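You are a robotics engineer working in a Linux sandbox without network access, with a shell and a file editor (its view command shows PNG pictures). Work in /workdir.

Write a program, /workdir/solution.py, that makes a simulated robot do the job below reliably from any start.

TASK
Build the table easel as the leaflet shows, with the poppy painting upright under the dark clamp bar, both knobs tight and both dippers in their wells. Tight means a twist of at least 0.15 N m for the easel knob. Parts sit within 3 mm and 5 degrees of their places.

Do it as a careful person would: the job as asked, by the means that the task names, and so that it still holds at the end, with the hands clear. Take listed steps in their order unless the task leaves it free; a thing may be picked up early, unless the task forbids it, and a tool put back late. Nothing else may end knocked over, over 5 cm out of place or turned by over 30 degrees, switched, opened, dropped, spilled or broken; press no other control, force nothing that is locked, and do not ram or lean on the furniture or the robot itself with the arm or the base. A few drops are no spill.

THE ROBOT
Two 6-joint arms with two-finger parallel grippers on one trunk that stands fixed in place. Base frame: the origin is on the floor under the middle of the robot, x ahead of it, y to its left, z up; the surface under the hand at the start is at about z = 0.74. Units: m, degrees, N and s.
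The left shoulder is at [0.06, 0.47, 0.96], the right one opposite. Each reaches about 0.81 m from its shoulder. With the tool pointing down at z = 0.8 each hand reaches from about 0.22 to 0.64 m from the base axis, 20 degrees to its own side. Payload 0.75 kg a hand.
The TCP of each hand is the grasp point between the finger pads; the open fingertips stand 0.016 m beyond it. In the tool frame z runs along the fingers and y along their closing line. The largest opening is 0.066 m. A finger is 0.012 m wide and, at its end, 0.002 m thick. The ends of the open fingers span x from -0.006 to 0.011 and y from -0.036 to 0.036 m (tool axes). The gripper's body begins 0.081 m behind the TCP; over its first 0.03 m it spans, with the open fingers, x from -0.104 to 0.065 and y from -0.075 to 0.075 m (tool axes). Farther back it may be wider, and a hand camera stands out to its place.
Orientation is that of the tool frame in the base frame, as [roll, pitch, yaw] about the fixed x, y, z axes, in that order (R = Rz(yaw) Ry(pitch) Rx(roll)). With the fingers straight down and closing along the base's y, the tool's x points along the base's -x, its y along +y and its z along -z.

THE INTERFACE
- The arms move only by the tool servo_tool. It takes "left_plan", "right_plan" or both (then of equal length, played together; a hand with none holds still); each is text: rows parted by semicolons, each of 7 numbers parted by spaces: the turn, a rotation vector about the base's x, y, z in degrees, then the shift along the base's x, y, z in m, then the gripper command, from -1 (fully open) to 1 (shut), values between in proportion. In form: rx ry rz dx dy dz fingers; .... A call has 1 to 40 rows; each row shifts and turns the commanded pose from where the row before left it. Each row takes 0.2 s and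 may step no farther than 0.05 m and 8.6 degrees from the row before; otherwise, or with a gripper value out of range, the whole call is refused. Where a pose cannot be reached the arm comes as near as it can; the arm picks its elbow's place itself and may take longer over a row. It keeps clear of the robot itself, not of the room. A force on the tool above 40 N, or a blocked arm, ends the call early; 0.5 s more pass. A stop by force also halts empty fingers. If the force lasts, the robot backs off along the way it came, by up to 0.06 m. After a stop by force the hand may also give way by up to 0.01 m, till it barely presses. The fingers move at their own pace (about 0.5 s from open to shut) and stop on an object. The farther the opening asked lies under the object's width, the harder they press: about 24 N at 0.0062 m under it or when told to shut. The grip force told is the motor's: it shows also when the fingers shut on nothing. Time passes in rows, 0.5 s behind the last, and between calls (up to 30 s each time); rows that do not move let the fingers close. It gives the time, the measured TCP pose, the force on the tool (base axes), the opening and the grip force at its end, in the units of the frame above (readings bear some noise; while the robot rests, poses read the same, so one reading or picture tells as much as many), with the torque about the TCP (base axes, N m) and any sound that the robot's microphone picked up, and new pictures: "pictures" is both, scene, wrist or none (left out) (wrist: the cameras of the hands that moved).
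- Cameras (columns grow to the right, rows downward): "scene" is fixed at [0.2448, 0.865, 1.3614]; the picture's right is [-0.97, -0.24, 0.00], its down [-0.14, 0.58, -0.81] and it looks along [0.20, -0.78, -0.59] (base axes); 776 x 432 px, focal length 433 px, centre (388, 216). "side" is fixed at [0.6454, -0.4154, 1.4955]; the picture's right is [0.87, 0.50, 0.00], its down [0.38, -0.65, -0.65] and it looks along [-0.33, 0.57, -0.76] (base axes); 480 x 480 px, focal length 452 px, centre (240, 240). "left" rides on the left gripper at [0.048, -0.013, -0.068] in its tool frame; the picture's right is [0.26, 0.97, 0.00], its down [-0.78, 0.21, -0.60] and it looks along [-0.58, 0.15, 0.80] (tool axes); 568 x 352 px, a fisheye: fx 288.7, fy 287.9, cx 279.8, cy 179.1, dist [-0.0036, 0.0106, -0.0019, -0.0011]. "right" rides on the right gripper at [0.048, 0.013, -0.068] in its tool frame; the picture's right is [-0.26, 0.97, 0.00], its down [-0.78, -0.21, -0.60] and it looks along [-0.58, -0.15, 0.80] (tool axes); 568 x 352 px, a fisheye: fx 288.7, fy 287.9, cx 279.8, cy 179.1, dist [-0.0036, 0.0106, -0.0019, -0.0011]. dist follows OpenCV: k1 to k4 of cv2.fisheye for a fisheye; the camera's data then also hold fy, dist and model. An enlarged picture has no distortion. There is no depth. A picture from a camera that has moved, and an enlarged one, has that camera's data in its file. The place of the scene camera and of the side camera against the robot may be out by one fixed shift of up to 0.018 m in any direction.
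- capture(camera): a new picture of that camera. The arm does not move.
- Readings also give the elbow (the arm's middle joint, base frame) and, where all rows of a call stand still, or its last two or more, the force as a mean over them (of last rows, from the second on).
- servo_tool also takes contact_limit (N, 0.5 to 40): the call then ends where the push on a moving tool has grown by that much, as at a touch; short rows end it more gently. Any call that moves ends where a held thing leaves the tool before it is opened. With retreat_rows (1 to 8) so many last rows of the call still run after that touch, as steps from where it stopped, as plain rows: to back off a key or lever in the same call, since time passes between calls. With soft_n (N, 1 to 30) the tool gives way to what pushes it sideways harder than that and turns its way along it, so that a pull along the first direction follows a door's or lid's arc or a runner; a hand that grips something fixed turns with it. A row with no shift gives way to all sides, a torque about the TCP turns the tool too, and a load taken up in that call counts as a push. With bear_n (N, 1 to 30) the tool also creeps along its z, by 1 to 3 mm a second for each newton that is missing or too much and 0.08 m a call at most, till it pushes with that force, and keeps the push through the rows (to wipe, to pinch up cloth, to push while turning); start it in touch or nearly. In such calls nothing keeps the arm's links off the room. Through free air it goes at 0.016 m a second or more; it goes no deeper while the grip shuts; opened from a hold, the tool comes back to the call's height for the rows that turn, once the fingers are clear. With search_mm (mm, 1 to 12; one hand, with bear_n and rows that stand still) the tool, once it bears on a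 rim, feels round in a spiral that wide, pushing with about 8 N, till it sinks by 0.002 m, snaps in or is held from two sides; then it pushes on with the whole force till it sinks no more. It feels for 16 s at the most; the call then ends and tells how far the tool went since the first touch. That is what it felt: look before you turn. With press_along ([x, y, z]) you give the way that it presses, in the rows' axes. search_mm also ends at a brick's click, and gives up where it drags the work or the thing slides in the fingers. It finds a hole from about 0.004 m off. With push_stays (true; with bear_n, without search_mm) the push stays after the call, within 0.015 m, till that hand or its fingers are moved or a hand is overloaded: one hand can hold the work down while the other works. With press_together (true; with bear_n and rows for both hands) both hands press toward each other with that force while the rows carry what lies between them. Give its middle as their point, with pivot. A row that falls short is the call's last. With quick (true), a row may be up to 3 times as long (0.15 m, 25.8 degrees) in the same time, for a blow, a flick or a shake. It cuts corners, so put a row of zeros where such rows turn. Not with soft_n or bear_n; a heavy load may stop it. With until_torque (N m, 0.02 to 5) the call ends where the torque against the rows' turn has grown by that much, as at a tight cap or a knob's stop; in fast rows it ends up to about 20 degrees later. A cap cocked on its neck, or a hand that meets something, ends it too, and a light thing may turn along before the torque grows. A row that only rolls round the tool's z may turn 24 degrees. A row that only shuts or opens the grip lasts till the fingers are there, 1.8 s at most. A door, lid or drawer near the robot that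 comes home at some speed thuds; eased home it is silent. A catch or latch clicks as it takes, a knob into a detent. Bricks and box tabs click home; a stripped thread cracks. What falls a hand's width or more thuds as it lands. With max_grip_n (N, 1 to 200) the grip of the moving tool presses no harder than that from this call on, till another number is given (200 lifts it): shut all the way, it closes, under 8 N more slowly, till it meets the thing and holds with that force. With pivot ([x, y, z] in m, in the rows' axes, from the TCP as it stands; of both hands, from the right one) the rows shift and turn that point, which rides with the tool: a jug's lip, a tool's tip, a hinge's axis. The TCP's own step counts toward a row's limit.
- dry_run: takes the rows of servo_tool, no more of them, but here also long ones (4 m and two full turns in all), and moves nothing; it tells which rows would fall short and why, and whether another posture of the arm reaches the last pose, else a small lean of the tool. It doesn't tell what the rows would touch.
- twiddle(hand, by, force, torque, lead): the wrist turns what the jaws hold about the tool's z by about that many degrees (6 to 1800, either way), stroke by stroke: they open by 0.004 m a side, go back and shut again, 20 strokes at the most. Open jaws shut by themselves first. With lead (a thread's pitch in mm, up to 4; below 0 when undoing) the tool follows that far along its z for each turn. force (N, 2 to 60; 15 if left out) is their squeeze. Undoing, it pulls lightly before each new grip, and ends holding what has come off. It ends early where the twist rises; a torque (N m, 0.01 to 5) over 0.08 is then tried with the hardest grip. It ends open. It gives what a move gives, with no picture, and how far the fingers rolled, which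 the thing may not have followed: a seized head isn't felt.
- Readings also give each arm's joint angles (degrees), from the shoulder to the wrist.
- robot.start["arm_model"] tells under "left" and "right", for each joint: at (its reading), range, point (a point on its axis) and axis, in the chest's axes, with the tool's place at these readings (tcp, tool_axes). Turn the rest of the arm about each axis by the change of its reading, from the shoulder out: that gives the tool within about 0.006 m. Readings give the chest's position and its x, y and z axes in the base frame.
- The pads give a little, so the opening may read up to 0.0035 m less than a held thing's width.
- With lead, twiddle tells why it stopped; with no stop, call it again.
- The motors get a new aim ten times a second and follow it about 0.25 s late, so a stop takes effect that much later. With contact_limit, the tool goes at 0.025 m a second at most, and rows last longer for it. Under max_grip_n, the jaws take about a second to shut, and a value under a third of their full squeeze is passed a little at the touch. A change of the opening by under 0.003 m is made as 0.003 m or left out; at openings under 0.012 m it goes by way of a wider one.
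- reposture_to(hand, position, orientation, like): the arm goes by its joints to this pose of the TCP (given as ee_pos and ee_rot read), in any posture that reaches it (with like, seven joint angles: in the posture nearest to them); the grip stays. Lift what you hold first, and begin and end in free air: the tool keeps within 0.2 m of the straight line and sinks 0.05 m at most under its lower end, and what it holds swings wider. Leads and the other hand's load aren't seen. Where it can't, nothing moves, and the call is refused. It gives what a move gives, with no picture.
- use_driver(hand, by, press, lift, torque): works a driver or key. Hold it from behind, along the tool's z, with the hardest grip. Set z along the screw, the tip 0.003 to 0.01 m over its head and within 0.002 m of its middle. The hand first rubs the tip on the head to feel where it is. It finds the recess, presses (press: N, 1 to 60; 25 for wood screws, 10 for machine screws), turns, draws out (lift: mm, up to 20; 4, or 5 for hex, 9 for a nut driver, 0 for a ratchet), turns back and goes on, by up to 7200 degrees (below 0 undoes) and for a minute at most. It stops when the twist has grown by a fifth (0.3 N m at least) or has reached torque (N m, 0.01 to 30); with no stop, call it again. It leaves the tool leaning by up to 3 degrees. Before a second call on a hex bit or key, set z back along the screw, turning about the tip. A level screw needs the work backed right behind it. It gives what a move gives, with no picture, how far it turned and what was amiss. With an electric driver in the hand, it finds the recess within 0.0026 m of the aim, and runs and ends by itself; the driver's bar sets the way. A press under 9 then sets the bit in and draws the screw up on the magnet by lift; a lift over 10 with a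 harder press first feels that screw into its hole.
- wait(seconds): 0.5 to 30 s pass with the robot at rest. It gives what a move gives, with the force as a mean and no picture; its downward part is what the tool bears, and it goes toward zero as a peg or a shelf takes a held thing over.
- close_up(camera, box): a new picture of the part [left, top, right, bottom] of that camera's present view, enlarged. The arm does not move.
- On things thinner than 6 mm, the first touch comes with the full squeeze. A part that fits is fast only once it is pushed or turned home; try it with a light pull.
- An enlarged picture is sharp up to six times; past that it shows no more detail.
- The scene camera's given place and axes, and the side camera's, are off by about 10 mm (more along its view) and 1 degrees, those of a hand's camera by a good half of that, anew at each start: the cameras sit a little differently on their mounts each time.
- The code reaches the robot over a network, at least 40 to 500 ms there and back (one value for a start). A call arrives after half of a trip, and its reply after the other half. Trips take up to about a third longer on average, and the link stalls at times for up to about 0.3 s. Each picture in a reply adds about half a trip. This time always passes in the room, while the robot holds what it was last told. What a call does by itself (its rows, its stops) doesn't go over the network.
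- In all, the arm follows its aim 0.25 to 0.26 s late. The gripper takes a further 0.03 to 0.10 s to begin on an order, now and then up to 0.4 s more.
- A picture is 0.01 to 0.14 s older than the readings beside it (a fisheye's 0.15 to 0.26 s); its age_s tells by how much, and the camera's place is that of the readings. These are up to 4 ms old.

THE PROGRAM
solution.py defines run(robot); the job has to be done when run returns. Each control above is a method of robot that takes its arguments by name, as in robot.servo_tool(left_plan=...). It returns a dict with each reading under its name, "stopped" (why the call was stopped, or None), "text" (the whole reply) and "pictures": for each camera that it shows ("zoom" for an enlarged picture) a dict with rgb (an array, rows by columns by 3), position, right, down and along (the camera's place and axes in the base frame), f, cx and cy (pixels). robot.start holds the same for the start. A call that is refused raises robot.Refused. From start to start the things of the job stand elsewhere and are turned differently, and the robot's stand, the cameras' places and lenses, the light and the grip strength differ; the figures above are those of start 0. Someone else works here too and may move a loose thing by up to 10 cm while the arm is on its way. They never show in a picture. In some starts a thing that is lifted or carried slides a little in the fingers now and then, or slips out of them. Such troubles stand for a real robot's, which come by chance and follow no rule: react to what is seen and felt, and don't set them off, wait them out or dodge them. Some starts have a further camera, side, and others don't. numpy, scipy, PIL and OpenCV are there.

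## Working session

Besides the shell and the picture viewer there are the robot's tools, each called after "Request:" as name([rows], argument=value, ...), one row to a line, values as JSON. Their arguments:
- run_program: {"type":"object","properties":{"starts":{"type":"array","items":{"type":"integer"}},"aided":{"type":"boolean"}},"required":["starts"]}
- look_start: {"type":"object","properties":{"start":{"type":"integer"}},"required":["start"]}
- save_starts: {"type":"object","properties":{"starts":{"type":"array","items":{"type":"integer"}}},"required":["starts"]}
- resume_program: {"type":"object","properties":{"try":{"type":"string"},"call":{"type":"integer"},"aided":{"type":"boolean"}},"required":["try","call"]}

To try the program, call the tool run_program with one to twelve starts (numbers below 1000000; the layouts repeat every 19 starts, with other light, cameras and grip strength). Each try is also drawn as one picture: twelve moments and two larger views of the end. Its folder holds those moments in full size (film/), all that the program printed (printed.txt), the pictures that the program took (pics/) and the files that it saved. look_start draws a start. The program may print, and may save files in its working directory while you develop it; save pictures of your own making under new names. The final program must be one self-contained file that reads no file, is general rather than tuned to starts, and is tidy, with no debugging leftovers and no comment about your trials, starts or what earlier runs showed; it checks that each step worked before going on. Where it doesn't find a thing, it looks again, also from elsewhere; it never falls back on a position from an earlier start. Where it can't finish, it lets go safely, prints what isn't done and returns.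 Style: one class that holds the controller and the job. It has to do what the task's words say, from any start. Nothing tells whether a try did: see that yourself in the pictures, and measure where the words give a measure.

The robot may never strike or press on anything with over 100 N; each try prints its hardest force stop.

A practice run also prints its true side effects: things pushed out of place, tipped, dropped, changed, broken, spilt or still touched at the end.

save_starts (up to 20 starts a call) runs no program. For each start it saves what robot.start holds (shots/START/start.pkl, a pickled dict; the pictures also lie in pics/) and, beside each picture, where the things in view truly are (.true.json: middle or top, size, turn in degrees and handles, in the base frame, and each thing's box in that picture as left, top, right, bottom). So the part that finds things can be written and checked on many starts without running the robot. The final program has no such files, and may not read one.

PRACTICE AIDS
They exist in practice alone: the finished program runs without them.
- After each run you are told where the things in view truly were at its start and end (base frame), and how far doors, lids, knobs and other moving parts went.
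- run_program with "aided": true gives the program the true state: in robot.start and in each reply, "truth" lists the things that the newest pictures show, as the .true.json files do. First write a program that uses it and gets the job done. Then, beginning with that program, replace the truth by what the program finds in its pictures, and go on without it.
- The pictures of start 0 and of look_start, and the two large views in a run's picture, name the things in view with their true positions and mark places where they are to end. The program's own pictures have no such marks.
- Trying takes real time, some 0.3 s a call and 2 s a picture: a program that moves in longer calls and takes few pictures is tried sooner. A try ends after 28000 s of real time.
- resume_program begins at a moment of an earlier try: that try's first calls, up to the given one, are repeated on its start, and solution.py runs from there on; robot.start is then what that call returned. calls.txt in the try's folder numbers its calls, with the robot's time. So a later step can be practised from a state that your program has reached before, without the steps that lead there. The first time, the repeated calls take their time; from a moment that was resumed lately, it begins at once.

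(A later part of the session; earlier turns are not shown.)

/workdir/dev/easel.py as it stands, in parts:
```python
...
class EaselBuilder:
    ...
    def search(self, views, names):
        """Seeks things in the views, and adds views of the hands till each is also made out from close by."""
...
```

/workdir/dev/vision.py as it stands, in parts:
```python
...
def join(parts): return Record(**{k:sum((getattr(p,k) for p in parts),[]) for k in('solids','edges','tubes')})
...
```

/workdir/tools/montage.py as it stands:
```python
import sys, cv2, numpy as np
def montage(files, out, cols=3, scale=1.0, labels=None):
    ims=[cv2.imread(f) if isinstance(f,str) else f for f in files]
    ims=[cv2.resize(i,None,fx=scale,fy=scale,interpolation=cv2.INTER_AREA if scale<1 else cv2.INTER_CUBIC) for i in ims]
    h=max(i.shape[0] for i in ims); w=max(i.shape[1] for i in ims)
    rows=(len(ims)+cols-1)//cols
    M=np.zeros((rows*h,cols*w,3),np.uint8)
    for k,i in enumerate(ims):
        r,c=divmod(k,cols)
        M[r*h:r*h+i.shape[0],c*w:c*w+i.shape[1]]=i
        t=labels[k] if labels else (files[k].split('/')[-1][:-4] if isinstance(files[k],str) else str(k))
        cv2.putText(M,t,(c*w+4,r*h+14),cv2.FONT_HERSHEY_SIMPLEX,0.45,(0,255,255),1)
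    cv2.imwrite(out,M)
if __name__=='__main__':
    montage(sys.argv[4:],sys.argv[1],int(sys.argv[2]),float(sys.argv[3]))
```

View /workdir/view/a.png

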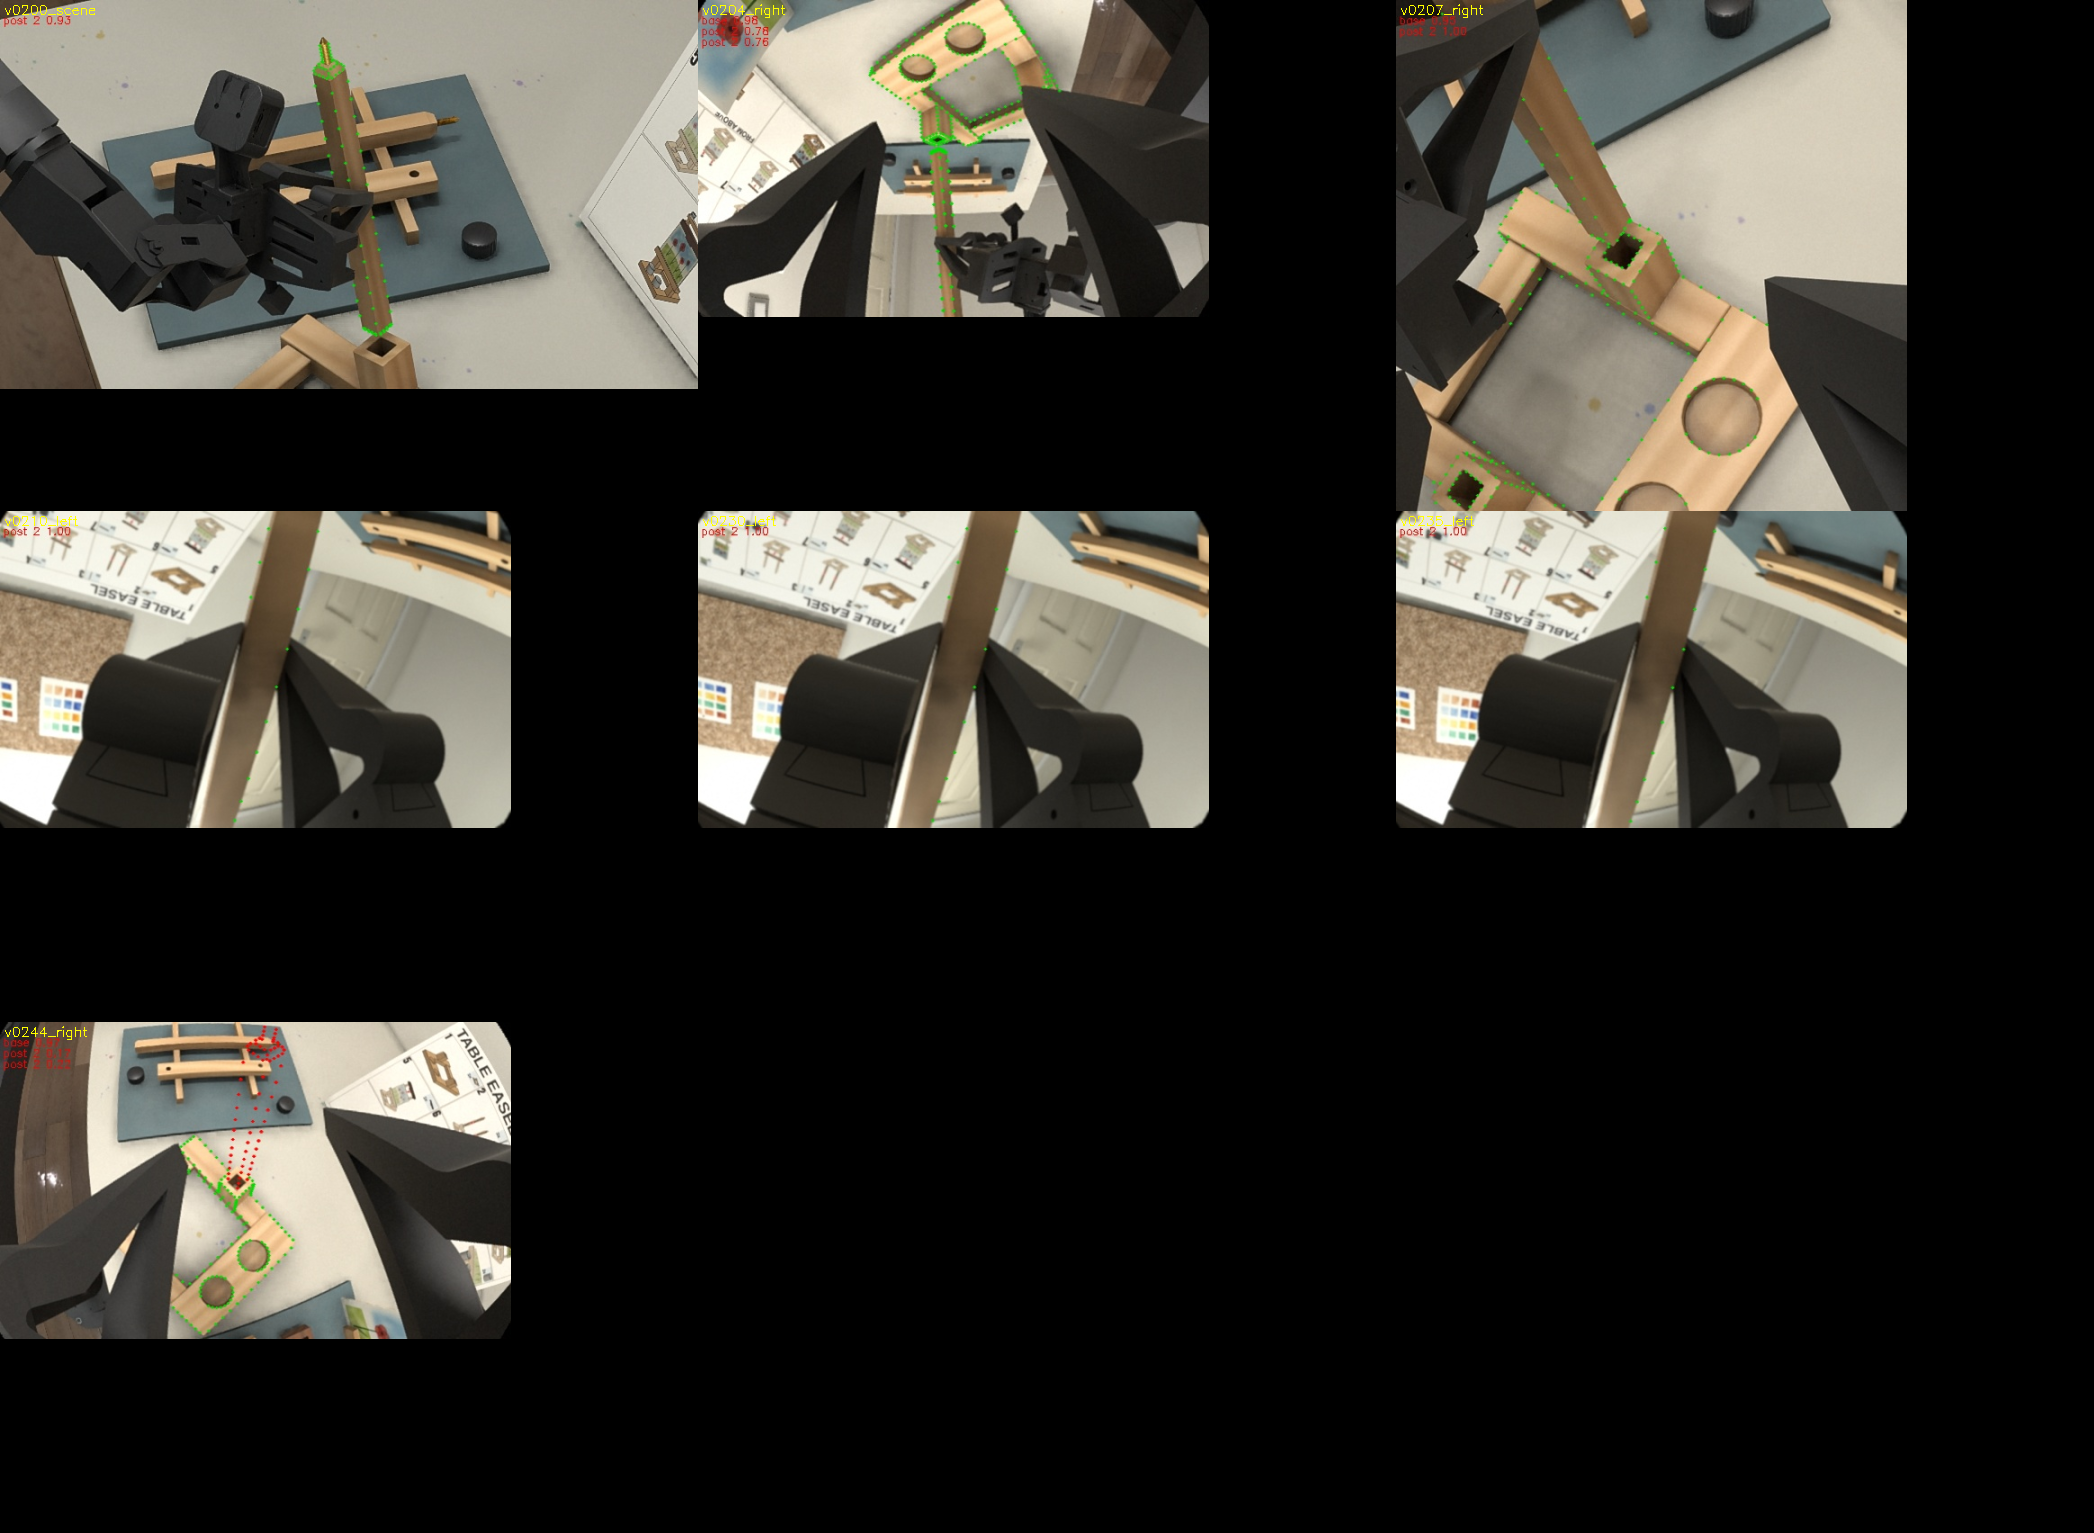

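```bash
cd /workdir; cat > /tmp/posts.py <<'E'
import glob,re,numpy as np
for f in sorted(glob.glob('runs/05[3789]_*/log.txt')):
    t=open(f).read(); m=re.search(r'STEP 6.*?(STEP 8|NOT DONE)',t,re.S)
    if not m: continue
    cur=[]
    for l in m[0].split('\n'):
        q=re.search(r'slid (-?\d+) \[(.*?)\] \[(.*?)\]',l)
        if q:
            e=np.array(q[2].split(),float); cur.append((int(q[1]),np.hypot(e[3],e[4]),e[5],np.abs(e[3:5]).max()))
        if 'wiggled' in l: cur.append(None)
        if 'lowered' in l:
            z=float(re.search(r'\[([^\]]*?)\] \[',l[6:])[1].split()[-1])
            c=[x for x in cur if x]
            if max(x[2] for x in c[:4])>4.5 or max(x[3] for x in c[:2])>2.6 or z>5: print(f[5:-8].replace('start',''),' '.join('W' if x is None else '%d:%.1f/%.1f'%(x[0],x[3],x[2]) for x in cur),'=> %.1f'%z)
            else: print('.',end='')
            cur=[]
E
python3 /tmp/posts.py; d=runs/059_start156; python3 tools/montage.py view/a.png 3 1 $d/v0338* $d/v0374* $d/v0410* $d/v0446* $d/v0483* $d/v0487*; ls $d/v04[0-9]*_right.jpg | tr '\n' ' '
```

```text
..........053_80 34:0.8/0.4 28:0.4/2.0 18:1.8/4.7 8:0.4/1.8 -1:0.3/1.5 -3:1.2/3.3 => 0.3
.053_85 34:1.2/2.2 28:3.9/7.8 W 54:1.4/-2.0 => 52.0
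..053_86 34:1.3/0.6 28:3.2/6.3 W 54:2.5/-1.2 => 52.8
.053_86 34:1.1/0.6 28:2.0/4.6 W 18:1.3/3.1 8:1.6/1.0 -1:0.9/0.8 -3:2.1/2.8 => -0.2
....053_91 34:0.6/-0.6 28:0.2/-1.2 18:1.4/3.0 8:3.6/8.3 10:3.0/4.2 5:0.4/-0.7 -7:4.1/8.2 => 0.9
...057_114 34:2.6/-1.9 28:4.0/-2.9 18:2.1/-1.5 8:2.0/-0.6 -1:1.0/1.3 -3:1.3/3.9 => 0.9
.......057_121 34:2.4/3.1 28:3.4/6.6 W 18:3.7/14.9 54:2.0/-4.7 => 49.3
.........057_127 34:1.4/1.8 28:0.6/0.8 18:2.1/1.7 8:6.4/9.2 11:1.5/1.3 3:5.7/7.4 -1:6.1/9.9 => 8.7
...............058_140 34:3.3/-1.4 28:1.9/-1.1 18:0.4/-0.5 8:0.2/0.5 -1:0.7/0.0 -3:1.2/3.3 => 0.3
...........058_148 34:0.8/0.2 28:0.7/-1.2 18:0.5/-0.7 8:1.6/4.6 -1:4.1/9.4 -1:1.7/3.9 -6:2.6/6.3 => 0.3
........059_155 34:3.4/1.9 28:3.4/5.4 W 18:4.1/7.4 8:2.7/6.2 -1:5.3/7.9 0:3.2/4.3 -4:3.3/6.7 => 2.4
.........059_162 34:1.5/1.5 28:1.0/1.1 18:0.8/0.1 8:4.1/5.6 -1:7.1/10.0 7:4.6/5.8 3:5.3/7.6 -1:6.3/7.8 => 6.8
...059_169 34:2.2/2.8 28:4.7/8.5 W 54:2.6/-0.5 => 53.5
...runs/059_start156/v0401_right.jpg runs/059_start156/v0405_right.jpg runs/059_start156/v0411_right.jpg runs/059_start156/v0438_right.jpg runs/059_start156/v0441_right.jpg runs/059_start156/v0447_right.jpg runs/059_start156/v0475_right.jpg runs/059_start156/v0478_right.jpg runs/059_start156/v0483_right.jpg runs/059_start156/v0487_right.jpg runs/059_start156/v0493_right.jpg runs/059_start156/v0495_right.jpg runs/059_start156/v0499_right.jpg [ WARN:0@0.011] global loadsave.cpp:275 findDecoder imread_('runs/059_start156/v0410*'): can't open/read file: check file path/integrity
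[ WARN:0@0.011] global loadsave.cpp:275 findDecoder imread_('runs/059_start156/v0446*'): can't open/read file: check file path/integrity
Traceback (most recent call last):
  File "/workdir/tools/montage.py", line 15, in <module>
    montage(sys.argv[4:],sys.argv[1],int(sys.argv[2]),float(sys.argv[3]))
    ~~~~~~~^^^^^^^^^^^^^^^^^^^^^^^^^^^^^^^^^^^^^^^^^^^^^^^^^^^^^^^^^^^^^^
  File "/workdir/tools/montage.py", line 4, in montage
    ims=[cv2.resize(i,None,fx=scale,fy=scale,interpolation=cv2.INTER_AREA if scale<1 else cv2.INTER_CUBIC) for i in ims]
         ~~~~~~~~~~^^^^^^^^^^^^^^^^^^^^^^^^^^^^^^^^^^^^^^^^^^^^^^^^^^^^^^^^^^^^^^^^^^^^^^^^^^^^^^^^^^^^^^^
cv2.error: OpenCV(4.12.0) /io/opencv/modules/imgproc/src/resize.cpp:4208: error: (-215:Assertion failed) !ssize.empty() in function 'resize'
```

View /workdir/view/a.png

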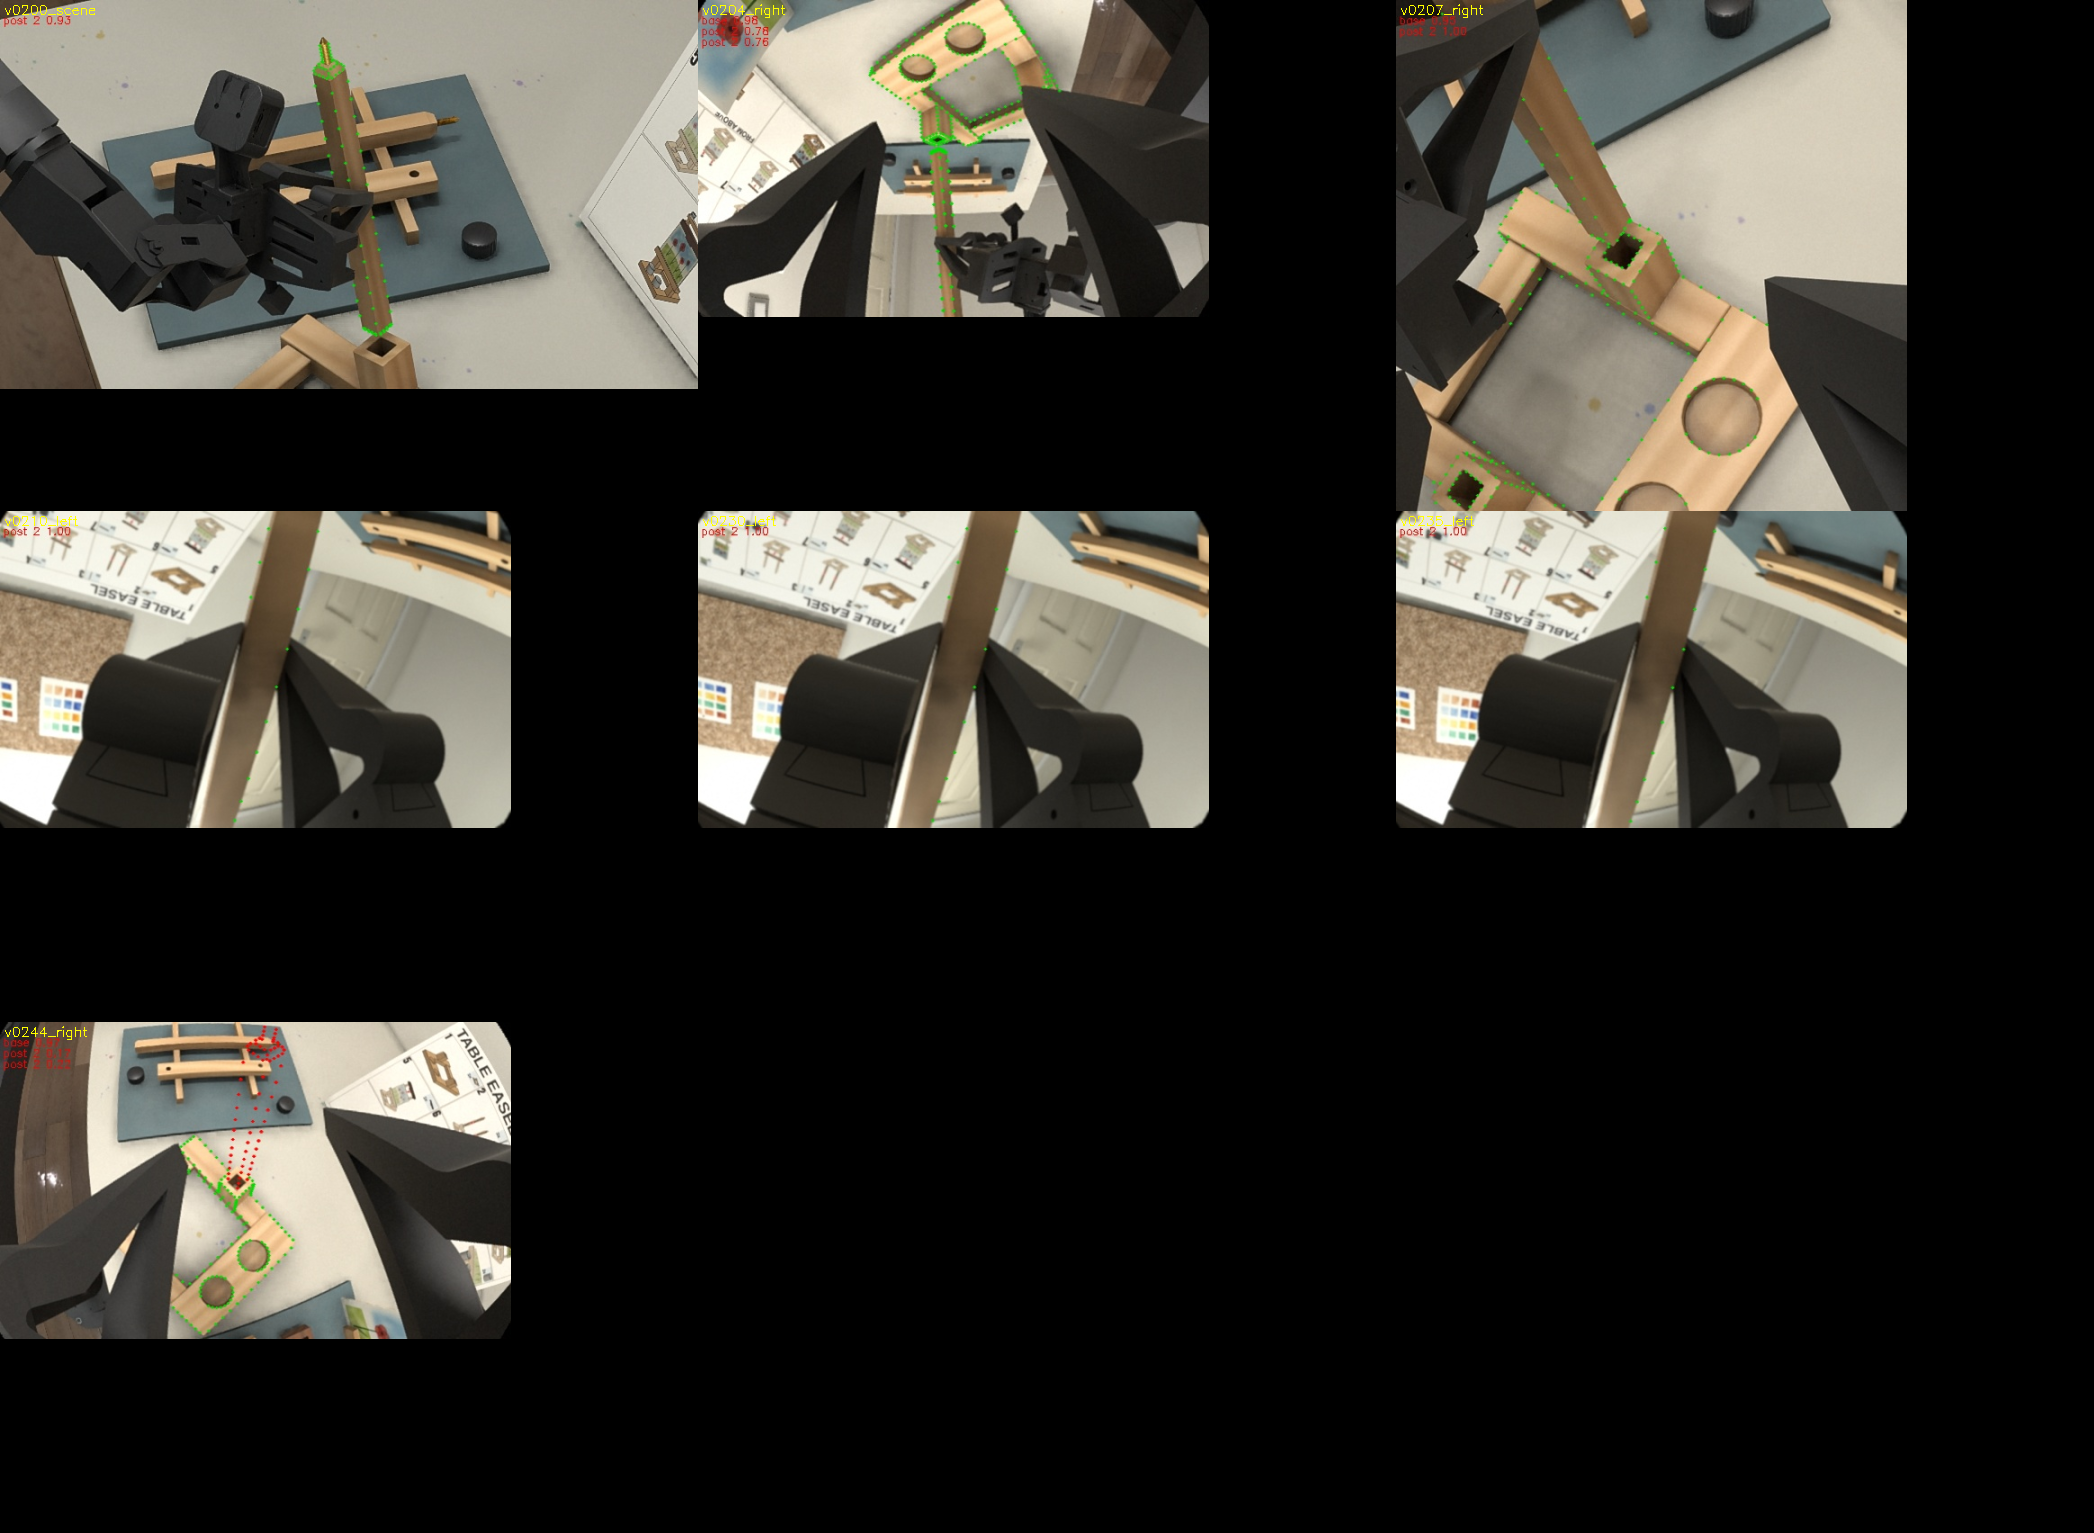

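```bash
cd /workdir; d=runs/059_start156; python3 tools/montage.py view/a.png 3 1 $d/v0338* $d/v0374* $d/v0411* $d/v0447* $d/v0483* $d/v0487*; sed -n 335,346p $d/calls.txt | tr '\n' ';'
```

```text
335 556.0 s servo_tool;336 559.8 s servo_tool;337 560.9 s wait;338 560.9 s capture;339 561.7 s servo_tool;340 564.3 s servo_tool;341 565.5 s servo_tool;342 570.3 s servo_tool;343 571.5 s servo_tool;344 572.5 s wait;345 572.6 s close_up;346 573.9 s wait;
```

View /workdir/view/a.png

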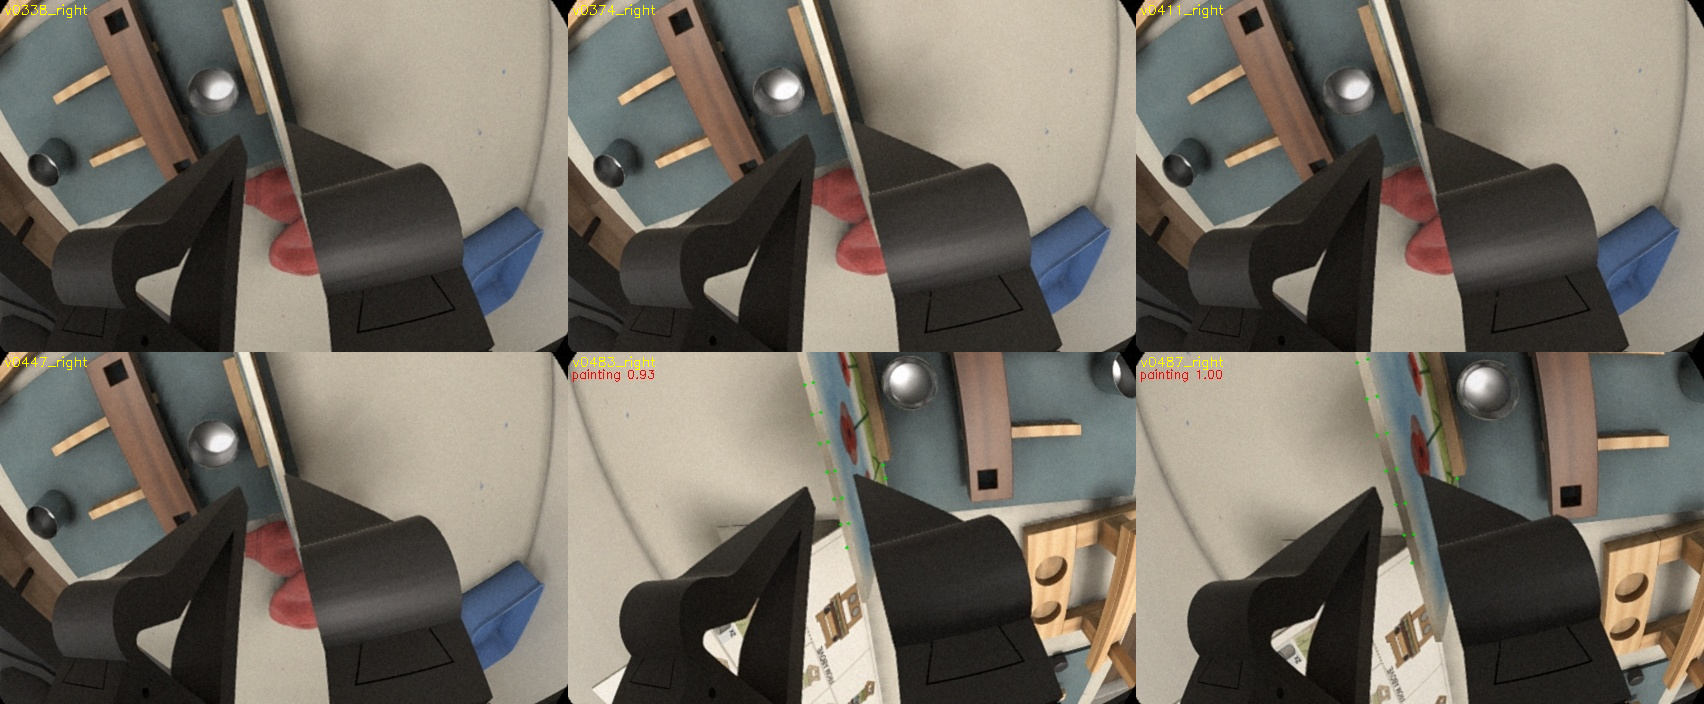

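```bash
cd /workdir; ls; wc -l src/*.py; cat src/80_fitting.py
```

```text
dev
old
pics
runs
shots
solution.py
src
src_bak_041
src_bak_050
src_bak_053
src_bak_057
src_bak_058
src_bak_059
start0
tools
view
   167 src/10_geometry.py
   178 src/20_shapes.py
   226 src/30_vision.py
    72 src/35_parts.py
    55 src/40_head.py
   190 src/50_belief.py
    93 src/55_looking.py
   138 src/57_finding.py
   186 src/60_motion.py
   231 src/65_planning.py
   127 src/67_survey.py
   204 src/70_handling.py
   258 src/80_fitting.py
   163 src/90_job.py
  2288 total
    # ------------------------------------------------------------ fitting a part

    def nudge_easel(self):
        """Allows for what a touch may have done to the easel."""
        self.loosen('base', NUDGED)
        self.loosen('mast', MAST_PLAY / 2)

    def parts_near(self, spot, reach, but):
        """The three parts of the easel that have most edges round a spot."""
        counts = {name: len(self.edge_points(name, spot, reach)) for name in self.things('base') if name != but}
        return sorted((name for name in counts if counts[name] > 10), key=lambda name: -counts[name])[:3] or ['base']

    def inspect(self, hand, name, spot, doubt, across=None, avoid=None, reach=130):
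        """Looks with a free hand at a part and at the easel round a spot. Tells whether both were made out."""
        around = self.parts_near(spot, reach, name)
        groups = [self.edge_points(name, spot, reach), *(self.edge_points(other, spot, reach) for other in around)]
        if not self.go_look(hand, [np.concatenate(groups[1:]), groups[0]], across=across, avoid=avoid):
            return False
        view = self.snap(hand, np.concatenate(groups))
        if not view or not self.sight_easel(view, around) or not self.follow_up(view, name, doubt):
            return False
        self.check_facing(view, name)
        return True

    def peer(self, hand):
        """A knob or a dipper is best made out by the hand that holds it, which also sees the easel past it. Tells whether it did."""
        name = self.arms[hand].load
        return bool(self.frames[name].kind in SMALL and self.arms[hand].marks
                    and self.sight_easel(self.snap(hand), self.parts_near(self.place(name)[:3, 3], 130, name)))

    def sight_easel(self, view, names):
        """Aligns parts of the easel; if none fits, the easel is sought farther off."""
        names = sorted(names, key=lambda name: -len(self.outline_in(view, name).uv))
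        found = self.follow_up(view, names[0], SHOVED, 'base')
        return any([found] + [(self.align(view, name) or 0) >= FITS for name in names[1:]])

    def unsure(self, name):
        """The level direction in which a part's place on the easel is least sure, the longer the more it stands out."""
        variances, axes = np.linalg.eigh(self.doubt(name, HOSTS[self.frames[name].kind])[3:5, 3:5])
        return self.place(name)[:3, :2] @ axes[:, 1] * min(2.5 * np.ptp(np.sqrt(variances)), 1.7)

    def over_seat(self, name, seat, height):
        return self.place(HOSTS[self.frames[name].kind]) @ seat @ shift(z=height)

    def error_at(self, name, seat):
        """How far a part is from a seat, in the seat's axes."""
        return untwist(inverse(self.over_seat(name, seat, 0)) @ self.place(name))

    def slide(self, hand, name, seat, height, pace=3.):
        """Moves the load along its seat's axis."""
        self.glide(hand, self.over_seat(name, seat, height) @ self.relative(hand, name), pace, touching=True)

    def line_up(self, hand, name, seat):
        """Brings the load over its seat and measures, from several sides, how the two lie to each other.
        A post is then held lightly, so that its tapered end can find the socket."""
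        kind, watcher = self.frames[name].kind, OTHER[hand]
        entry = PARTS[kind].entry
        self.set_fingers(hand, 0)
        for _ in range(2):
            hover = self.over_seat(name, seat, entry + HOVER) @ self.relative(hand, name)
            if np.linalg.norm(step_between(self.place(hand), hover)) > 12:
                self.move_to(hand, hover)
            self.check_load(hand)
        if kind == 'post':
            self.set_fingers(hand, self.arms[hand].width - 1.8)
        tools = self.over_seat(name, seat, np.linspace(entry + HOVER, 0, 4)) @ self.relative(hand, name)
        avoid = self.swept(hand, np.r_[tools, tools[-1:] @ shift(z=-BACK_OFF)])
        spot, seen = self.over_seat(name, seat, entry)[:3, 3], int(self.peer(hand))
        doubt = self.in_hand(name, spread([4, 8, 4], [5, 2, 5], GRIP_POINT)) * (not seen)
        for _ in range(6):
            seen += self.inspect(watcher, name, spot, doubt, self.unsure(name) * bool(seen), avoid)
            if seen >= 2 and np.diag(self.doubt(name, HOSTS[kind]))[3:5].max() < 1.2 ** 2:
                break
        require(seen, f'the {name} and its place could not be seen together')

    def come_down(self, hand, name, seat):
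        """Brings the load to just over its entry. All the last steps go down, so that no joint has to turn back."""
        entry = PARTS[self.frames[name].kind].entry
        self.settle(hand, name, self.over_seat(name, seat, entry + HOVER), [1.5, 1.5, 1.5, 3, 3, 5], 3)
        self.check_load(hand, .3)
        self.peer(hand)
        for attempt, run_up in enumerate((1, 1, 1.6, 2.2, 1.3, 1.9, 1)):
            for height in entry + 1.5 + run_up * np.array([12.5, 9, 5.5, 2.5, 0]):
                self.glide(hand, self.over_seat(name, seat, height) @ self.relative(hand, name), 3)
            if np.all(np.abs(self.error_at(name, seat @ shift(z=height))) < np.multiply([.8, .8, .5, .8, .8, 3], 1 + attempt / 4)):
                return
        require(False, f'the {name} could not be lined up')

    def wiggle(self, hand, name, seat, height):
        """Turns the load slowly to and fro for as long as it stays behind the height that it is sent to."""
        for start, end in ((0, 2), (2, 0), (0, -2), (-2, 0), (0, 4), (4, -4), (-4, 0)):
            if self.error_at(name, seat)[5] > height + 2.5:
                tools = self.over_seat(name, seat, height) @ turn(Z, np.linspace(start, end, abs(end - start) * 5 // 2 + 1))
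                self.follow(hand, self.postures(hand, tools @ self.relative(hand, name))[0], touching=True)

    def lower(self, hand, name, seat):
        """Lowers the load along its seat's axis. If it catches before it is well in, it is raised again."""
        kind = self.frames[name].kind
        part, rest = PARTS[kind], self.rest_height(name)
        self.come_down(hand, name, seat)
        heights = [height for height in part.entry - np.r_[2, 8, 18, 28, 38, 60:300:35] if height > rest + 3] + [rest - 1]
        for k, height in enumerate(heights):
            self.slide(hand, name, seat, height)
            if k == 1 and kind in ('post', 'dipper'):
                self.wiggle(hand, name, seat, height)
            if k in (1, 4) or height == heights[-1]:
                self.check_load(hand, .5)
            error = self.error_at(name, seat @ shift(z=height))
            if error[5] > (5.5 if k < 2 else 8) or np.abs(error[:2]).max() > 5:
                break
        if height == heights[-1] or self.error_at(name, seat)[5] < part.engaged:
            self.press_home(hand, name, seat)
        if self.error_at(name, seat)[5] > part.engaged or kind == 'knob' and not self.on_stud(hand, name, seat):
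            self.slide(hand, name, seat, part.entry + HOVER, 4)
            require(False, f'the {name} caught on its way down')

    def rest_height(self, name):
        """The height over its seat down to which a part goes without being turned."""
        return THREAD_RISE * max(1 - self.turned.get(name, 0) / THREAD_TURN, 0) if self.frames[name].kind == 'knob' else 0.

    def press_home(self, hand, name, seat):
        """Presses a part into its seat. Nothing guides the painting sideways,
        so it is raised a little and lowered again till it stands in the middle."""
        rest = self.rest_height(name)
        for limit in (1, 1.1, 1.2, 1.4, 1.6, np.inf):
            for press in PARTS[self.frames[name].kind].presses:
                height = self.error_at(name, seat)[5]
                if press == 3 or height > rest + press / 3:
                    self.slide(hand, name, seat, max(rest, height - 3) - press, 2)
            if name != 'painting' or abs(self.error_at(name, seat)[3]) < limit:
                break
            for height in (7, 3, -1):
                self.slide(hand, name, seat, height)
            self.check_load(hand, .3)

    def seat_part(self, name, seat, rise=0.):
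        """Enters a part as one of the easel, free only in the ways that its seat leaves it."""
        kind = self.frames[name].kind
        self.add(name, 'base' if kind == 'dipper' else 'mast', seat @ shift(z=rise),
                 spread(.25 if kind == 'post' else [.7, .5, .5], [3 if kind == 'painting' else .4, .5, 2]))
        self.lost.discard(name)

    def let_go(self, hand, name, seat):
        """Leaves a part in its seat. It may stay as high as it was, or slide down."""
        self.glide(hand, self.place(hand), touching=True)
        rise = max(self.error_at(name, seat)[5], 0) / 2
        self.seat_part(name, seat, rise)
        self.loosen(name, spread(0, rise * Z))
        self.release(hand)

    def withdraw(self, hand):
        self.back_off(hand)
        self.nudge_easel()
        self.park(hand)

    def insert(self, hand, name, seat):
        self.turned.pop(name, None)
        self.park(OTHER[hand])
        self.line_up(hand, name, seat)
        self.lower(hand, name, seat)
        (self.start_knob if self.frames[name].kind == 'knob' else self.let_go)(hand, name, seat)
        self.withdraw(hand)

    def check_seated(self, name, seat):
        """Measures a part that was let go, and tells whether it sits in its seat."""
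        spot, seen = self.solids(name).mean((0, 1)), 0
        near, far = sorted(HANDS, key=lambda hand: np.linalg.norm(self.place(hand + ' camera')[:3, 3] - spot))
        for hand in (near, near, far, near, far):
            seen += self.inspect(hand, name, spot, spread([3, 3, 2], [3, 3, 8]), self.unsure(name), reach=170)
            off = untwist(inverse(seat) @ self.frames[name].T)
            off = np.abs(off) * [1, 1, len(PARTS[self.frames[name].kind].twins) < 6, 1, 1, off[5] > 0]
            if seen and np.all(off + 2 * np.sqrt(np.diag(self.doubt(name, self.frames[name].parent))) < TOLERANCE):
                break
        self.lost.update([] if seen else [name])
        require(seen, f'the {name} could not be seen in its place')
        return np.all(off < TOLERANCE - [.2, .2, .2, .9, .2, .2])

    def refit(self, name, seat):
        """Takes hold again of a part that doesn't sit right. It is pressed home, or lifted out if it is beside its seat."""
        plan = self.plan_fetch([name], self.place('base') @ seat)
        require(plan, f'the {name} does not sit right and cannot be reached')
        self.park(OTHER[plan.hand])
        beside = np.abs(self.error_at(name, seat)[3:5]).max() > 2.5
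        self.grasp(plan)
        if beside and self.frames[name].kind in ('painting', 'dipper'):
            self.slide(plan.hand, name, seat, PARTS[self.frames[name].kind].entry + HOVER)
        else:
            self.press_home(plan.hand, name, seat)
            self.let_go(plan.hand, name, seat)
            self.withdraw(plan.hand)

    # ------------------------------------------------------------ the knobs

    def swing(self, hand, seat, grip, start, end, press=-5.):
        """Turns the tool about the stud, from one angle to another. Unless it presses, it first rises clear of the head rail."""
        angles = np.linspace(start, end, int(abs(end - start) / 7) + 2)
        path = self.postures(hand, self.place('mast') @ seat @ shift(z=-press) @ turn(Z, angles) @ grip)[0]
        return self.follow(hand, path if press > 0 else [self.joints(hand), path[0], *path], touching=press > 0)

    def on_stud(self, hand, name, seat):
        """Looks from the side whether the held knob has gone over the stud's tip, down to the thread."""
        self.nudge_easel()
        self.check_load(hand, .5)
        doubt = self.in_hand(name, SLIDE) * (not self.peer(hand))
        self.inspect(OTHER[hand], name, self.place(name)[:3, 3], doubt, Z)
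        return np.all(np.abs(self.error_at(name, seat @ shift(z=THREAD_RISE))[3:]) < [2.5, 2.5, 2])

    def start_knob(self, hand, name, seat):
        """Gives the knob its first turn, pressed onto the stud, and lets it go."""
        self.park(OTHER[hand])
        grip = self.relative(hand, name)
        stroke = max(self.strokes(hand, name, self.place('mast') @ seat @ THREAD_START, grip[None])[0, 0], FIRST_STROKE)
        self.swing(hand, seat @ shift(z=THREAD_RISE), grip, 0, -stroke, 3)
        self.turned[name] = stroke
        self.seat_part(name, seat, self.rest_height(name))
        self.release(hand)
        self.swing(hand, self.frames[name].T, grip, -stroke, 0)

    def regrip_knob(self, hand, name, grip, angle):
        """Turns the open fingers back to the start of the stroke and shuts them on the knob."""
        arm = self.arms[hand]
        self.swing(hand, self.frames[name].T, grip, angle, 0)
        self.loosen('base', NUDGED / 4)
        self.follow_up(self.snap(hand), name, SHOVED / 3, 'base')
        self.settle(hand, hand, self.place(name) @ grip, [1.5, 1.5, 3, 1.2, 1.2, 1.5], 4)
        self.set_fingers(hand, 0)
        return arm.opening > arm.width - 3

    def tighten(self, name, seat):
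        """Screws a knob down stroke by stroke. Near the end of the thread it goes in small steps and feels the twist."""
        self.seat_part(name, seat, self.rest_height(name))
        plan = self.plan_strokes(name, self.place('mast') @ seat)
        require(plan, f'no hand can turn the {name}')
        hand, angle, free, firm, limit = plan.hand, plan.middle, [.1], [], self.turned[name] + 1.5 * THREAD_TURN
        self.park(OTHER[hand])
        self.arms[hand].width = PARTS['knob'].widths[0]
        self.approach(hand, name, turn(Z, angle) @ plan.grip, self.arms[hand].width + GAP)
        while len(firm) < 2 and self.turned[name] < limit:
            held, angle, felt = self.regrip_knob(hand, name, plan.grip, angle), 0, []
            while held and angle > -plan.stroke and len(firm) < 2 and sum(twist > TIGHT / 2 for twist in felt) < 5:
                step = min(max(THREAD_TURN - 150 - self.turned[name], 8), plan.stroke + angle)
                self.swing(hand, self.frames[name].T, plan.grip, angle, angle - step, 3)
                angle, self.turned[name] = angle - step, self.turned[name] + step
                total = self.place('mast')[:3, :3] @ seat[:3, 2] @ self.reply[hand + '_ft_torque']
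                felt.append(total - np.median(free))
                if step > 8:
                    free.append(total)
                elif felt[-1] > TIGHT:
                    firm.append(felt[-1])
            self.seat_part(name, seat, self.rest_height(name))
            self.release(hand)
            if not held:
                break
        else:
            self.swing(hand, self.frames[name].T, plan.grip, angle, plan.middle)
        self.withdraw(hand)
        require(len(firm) >= 2, f'the {name} did not get tight')
```

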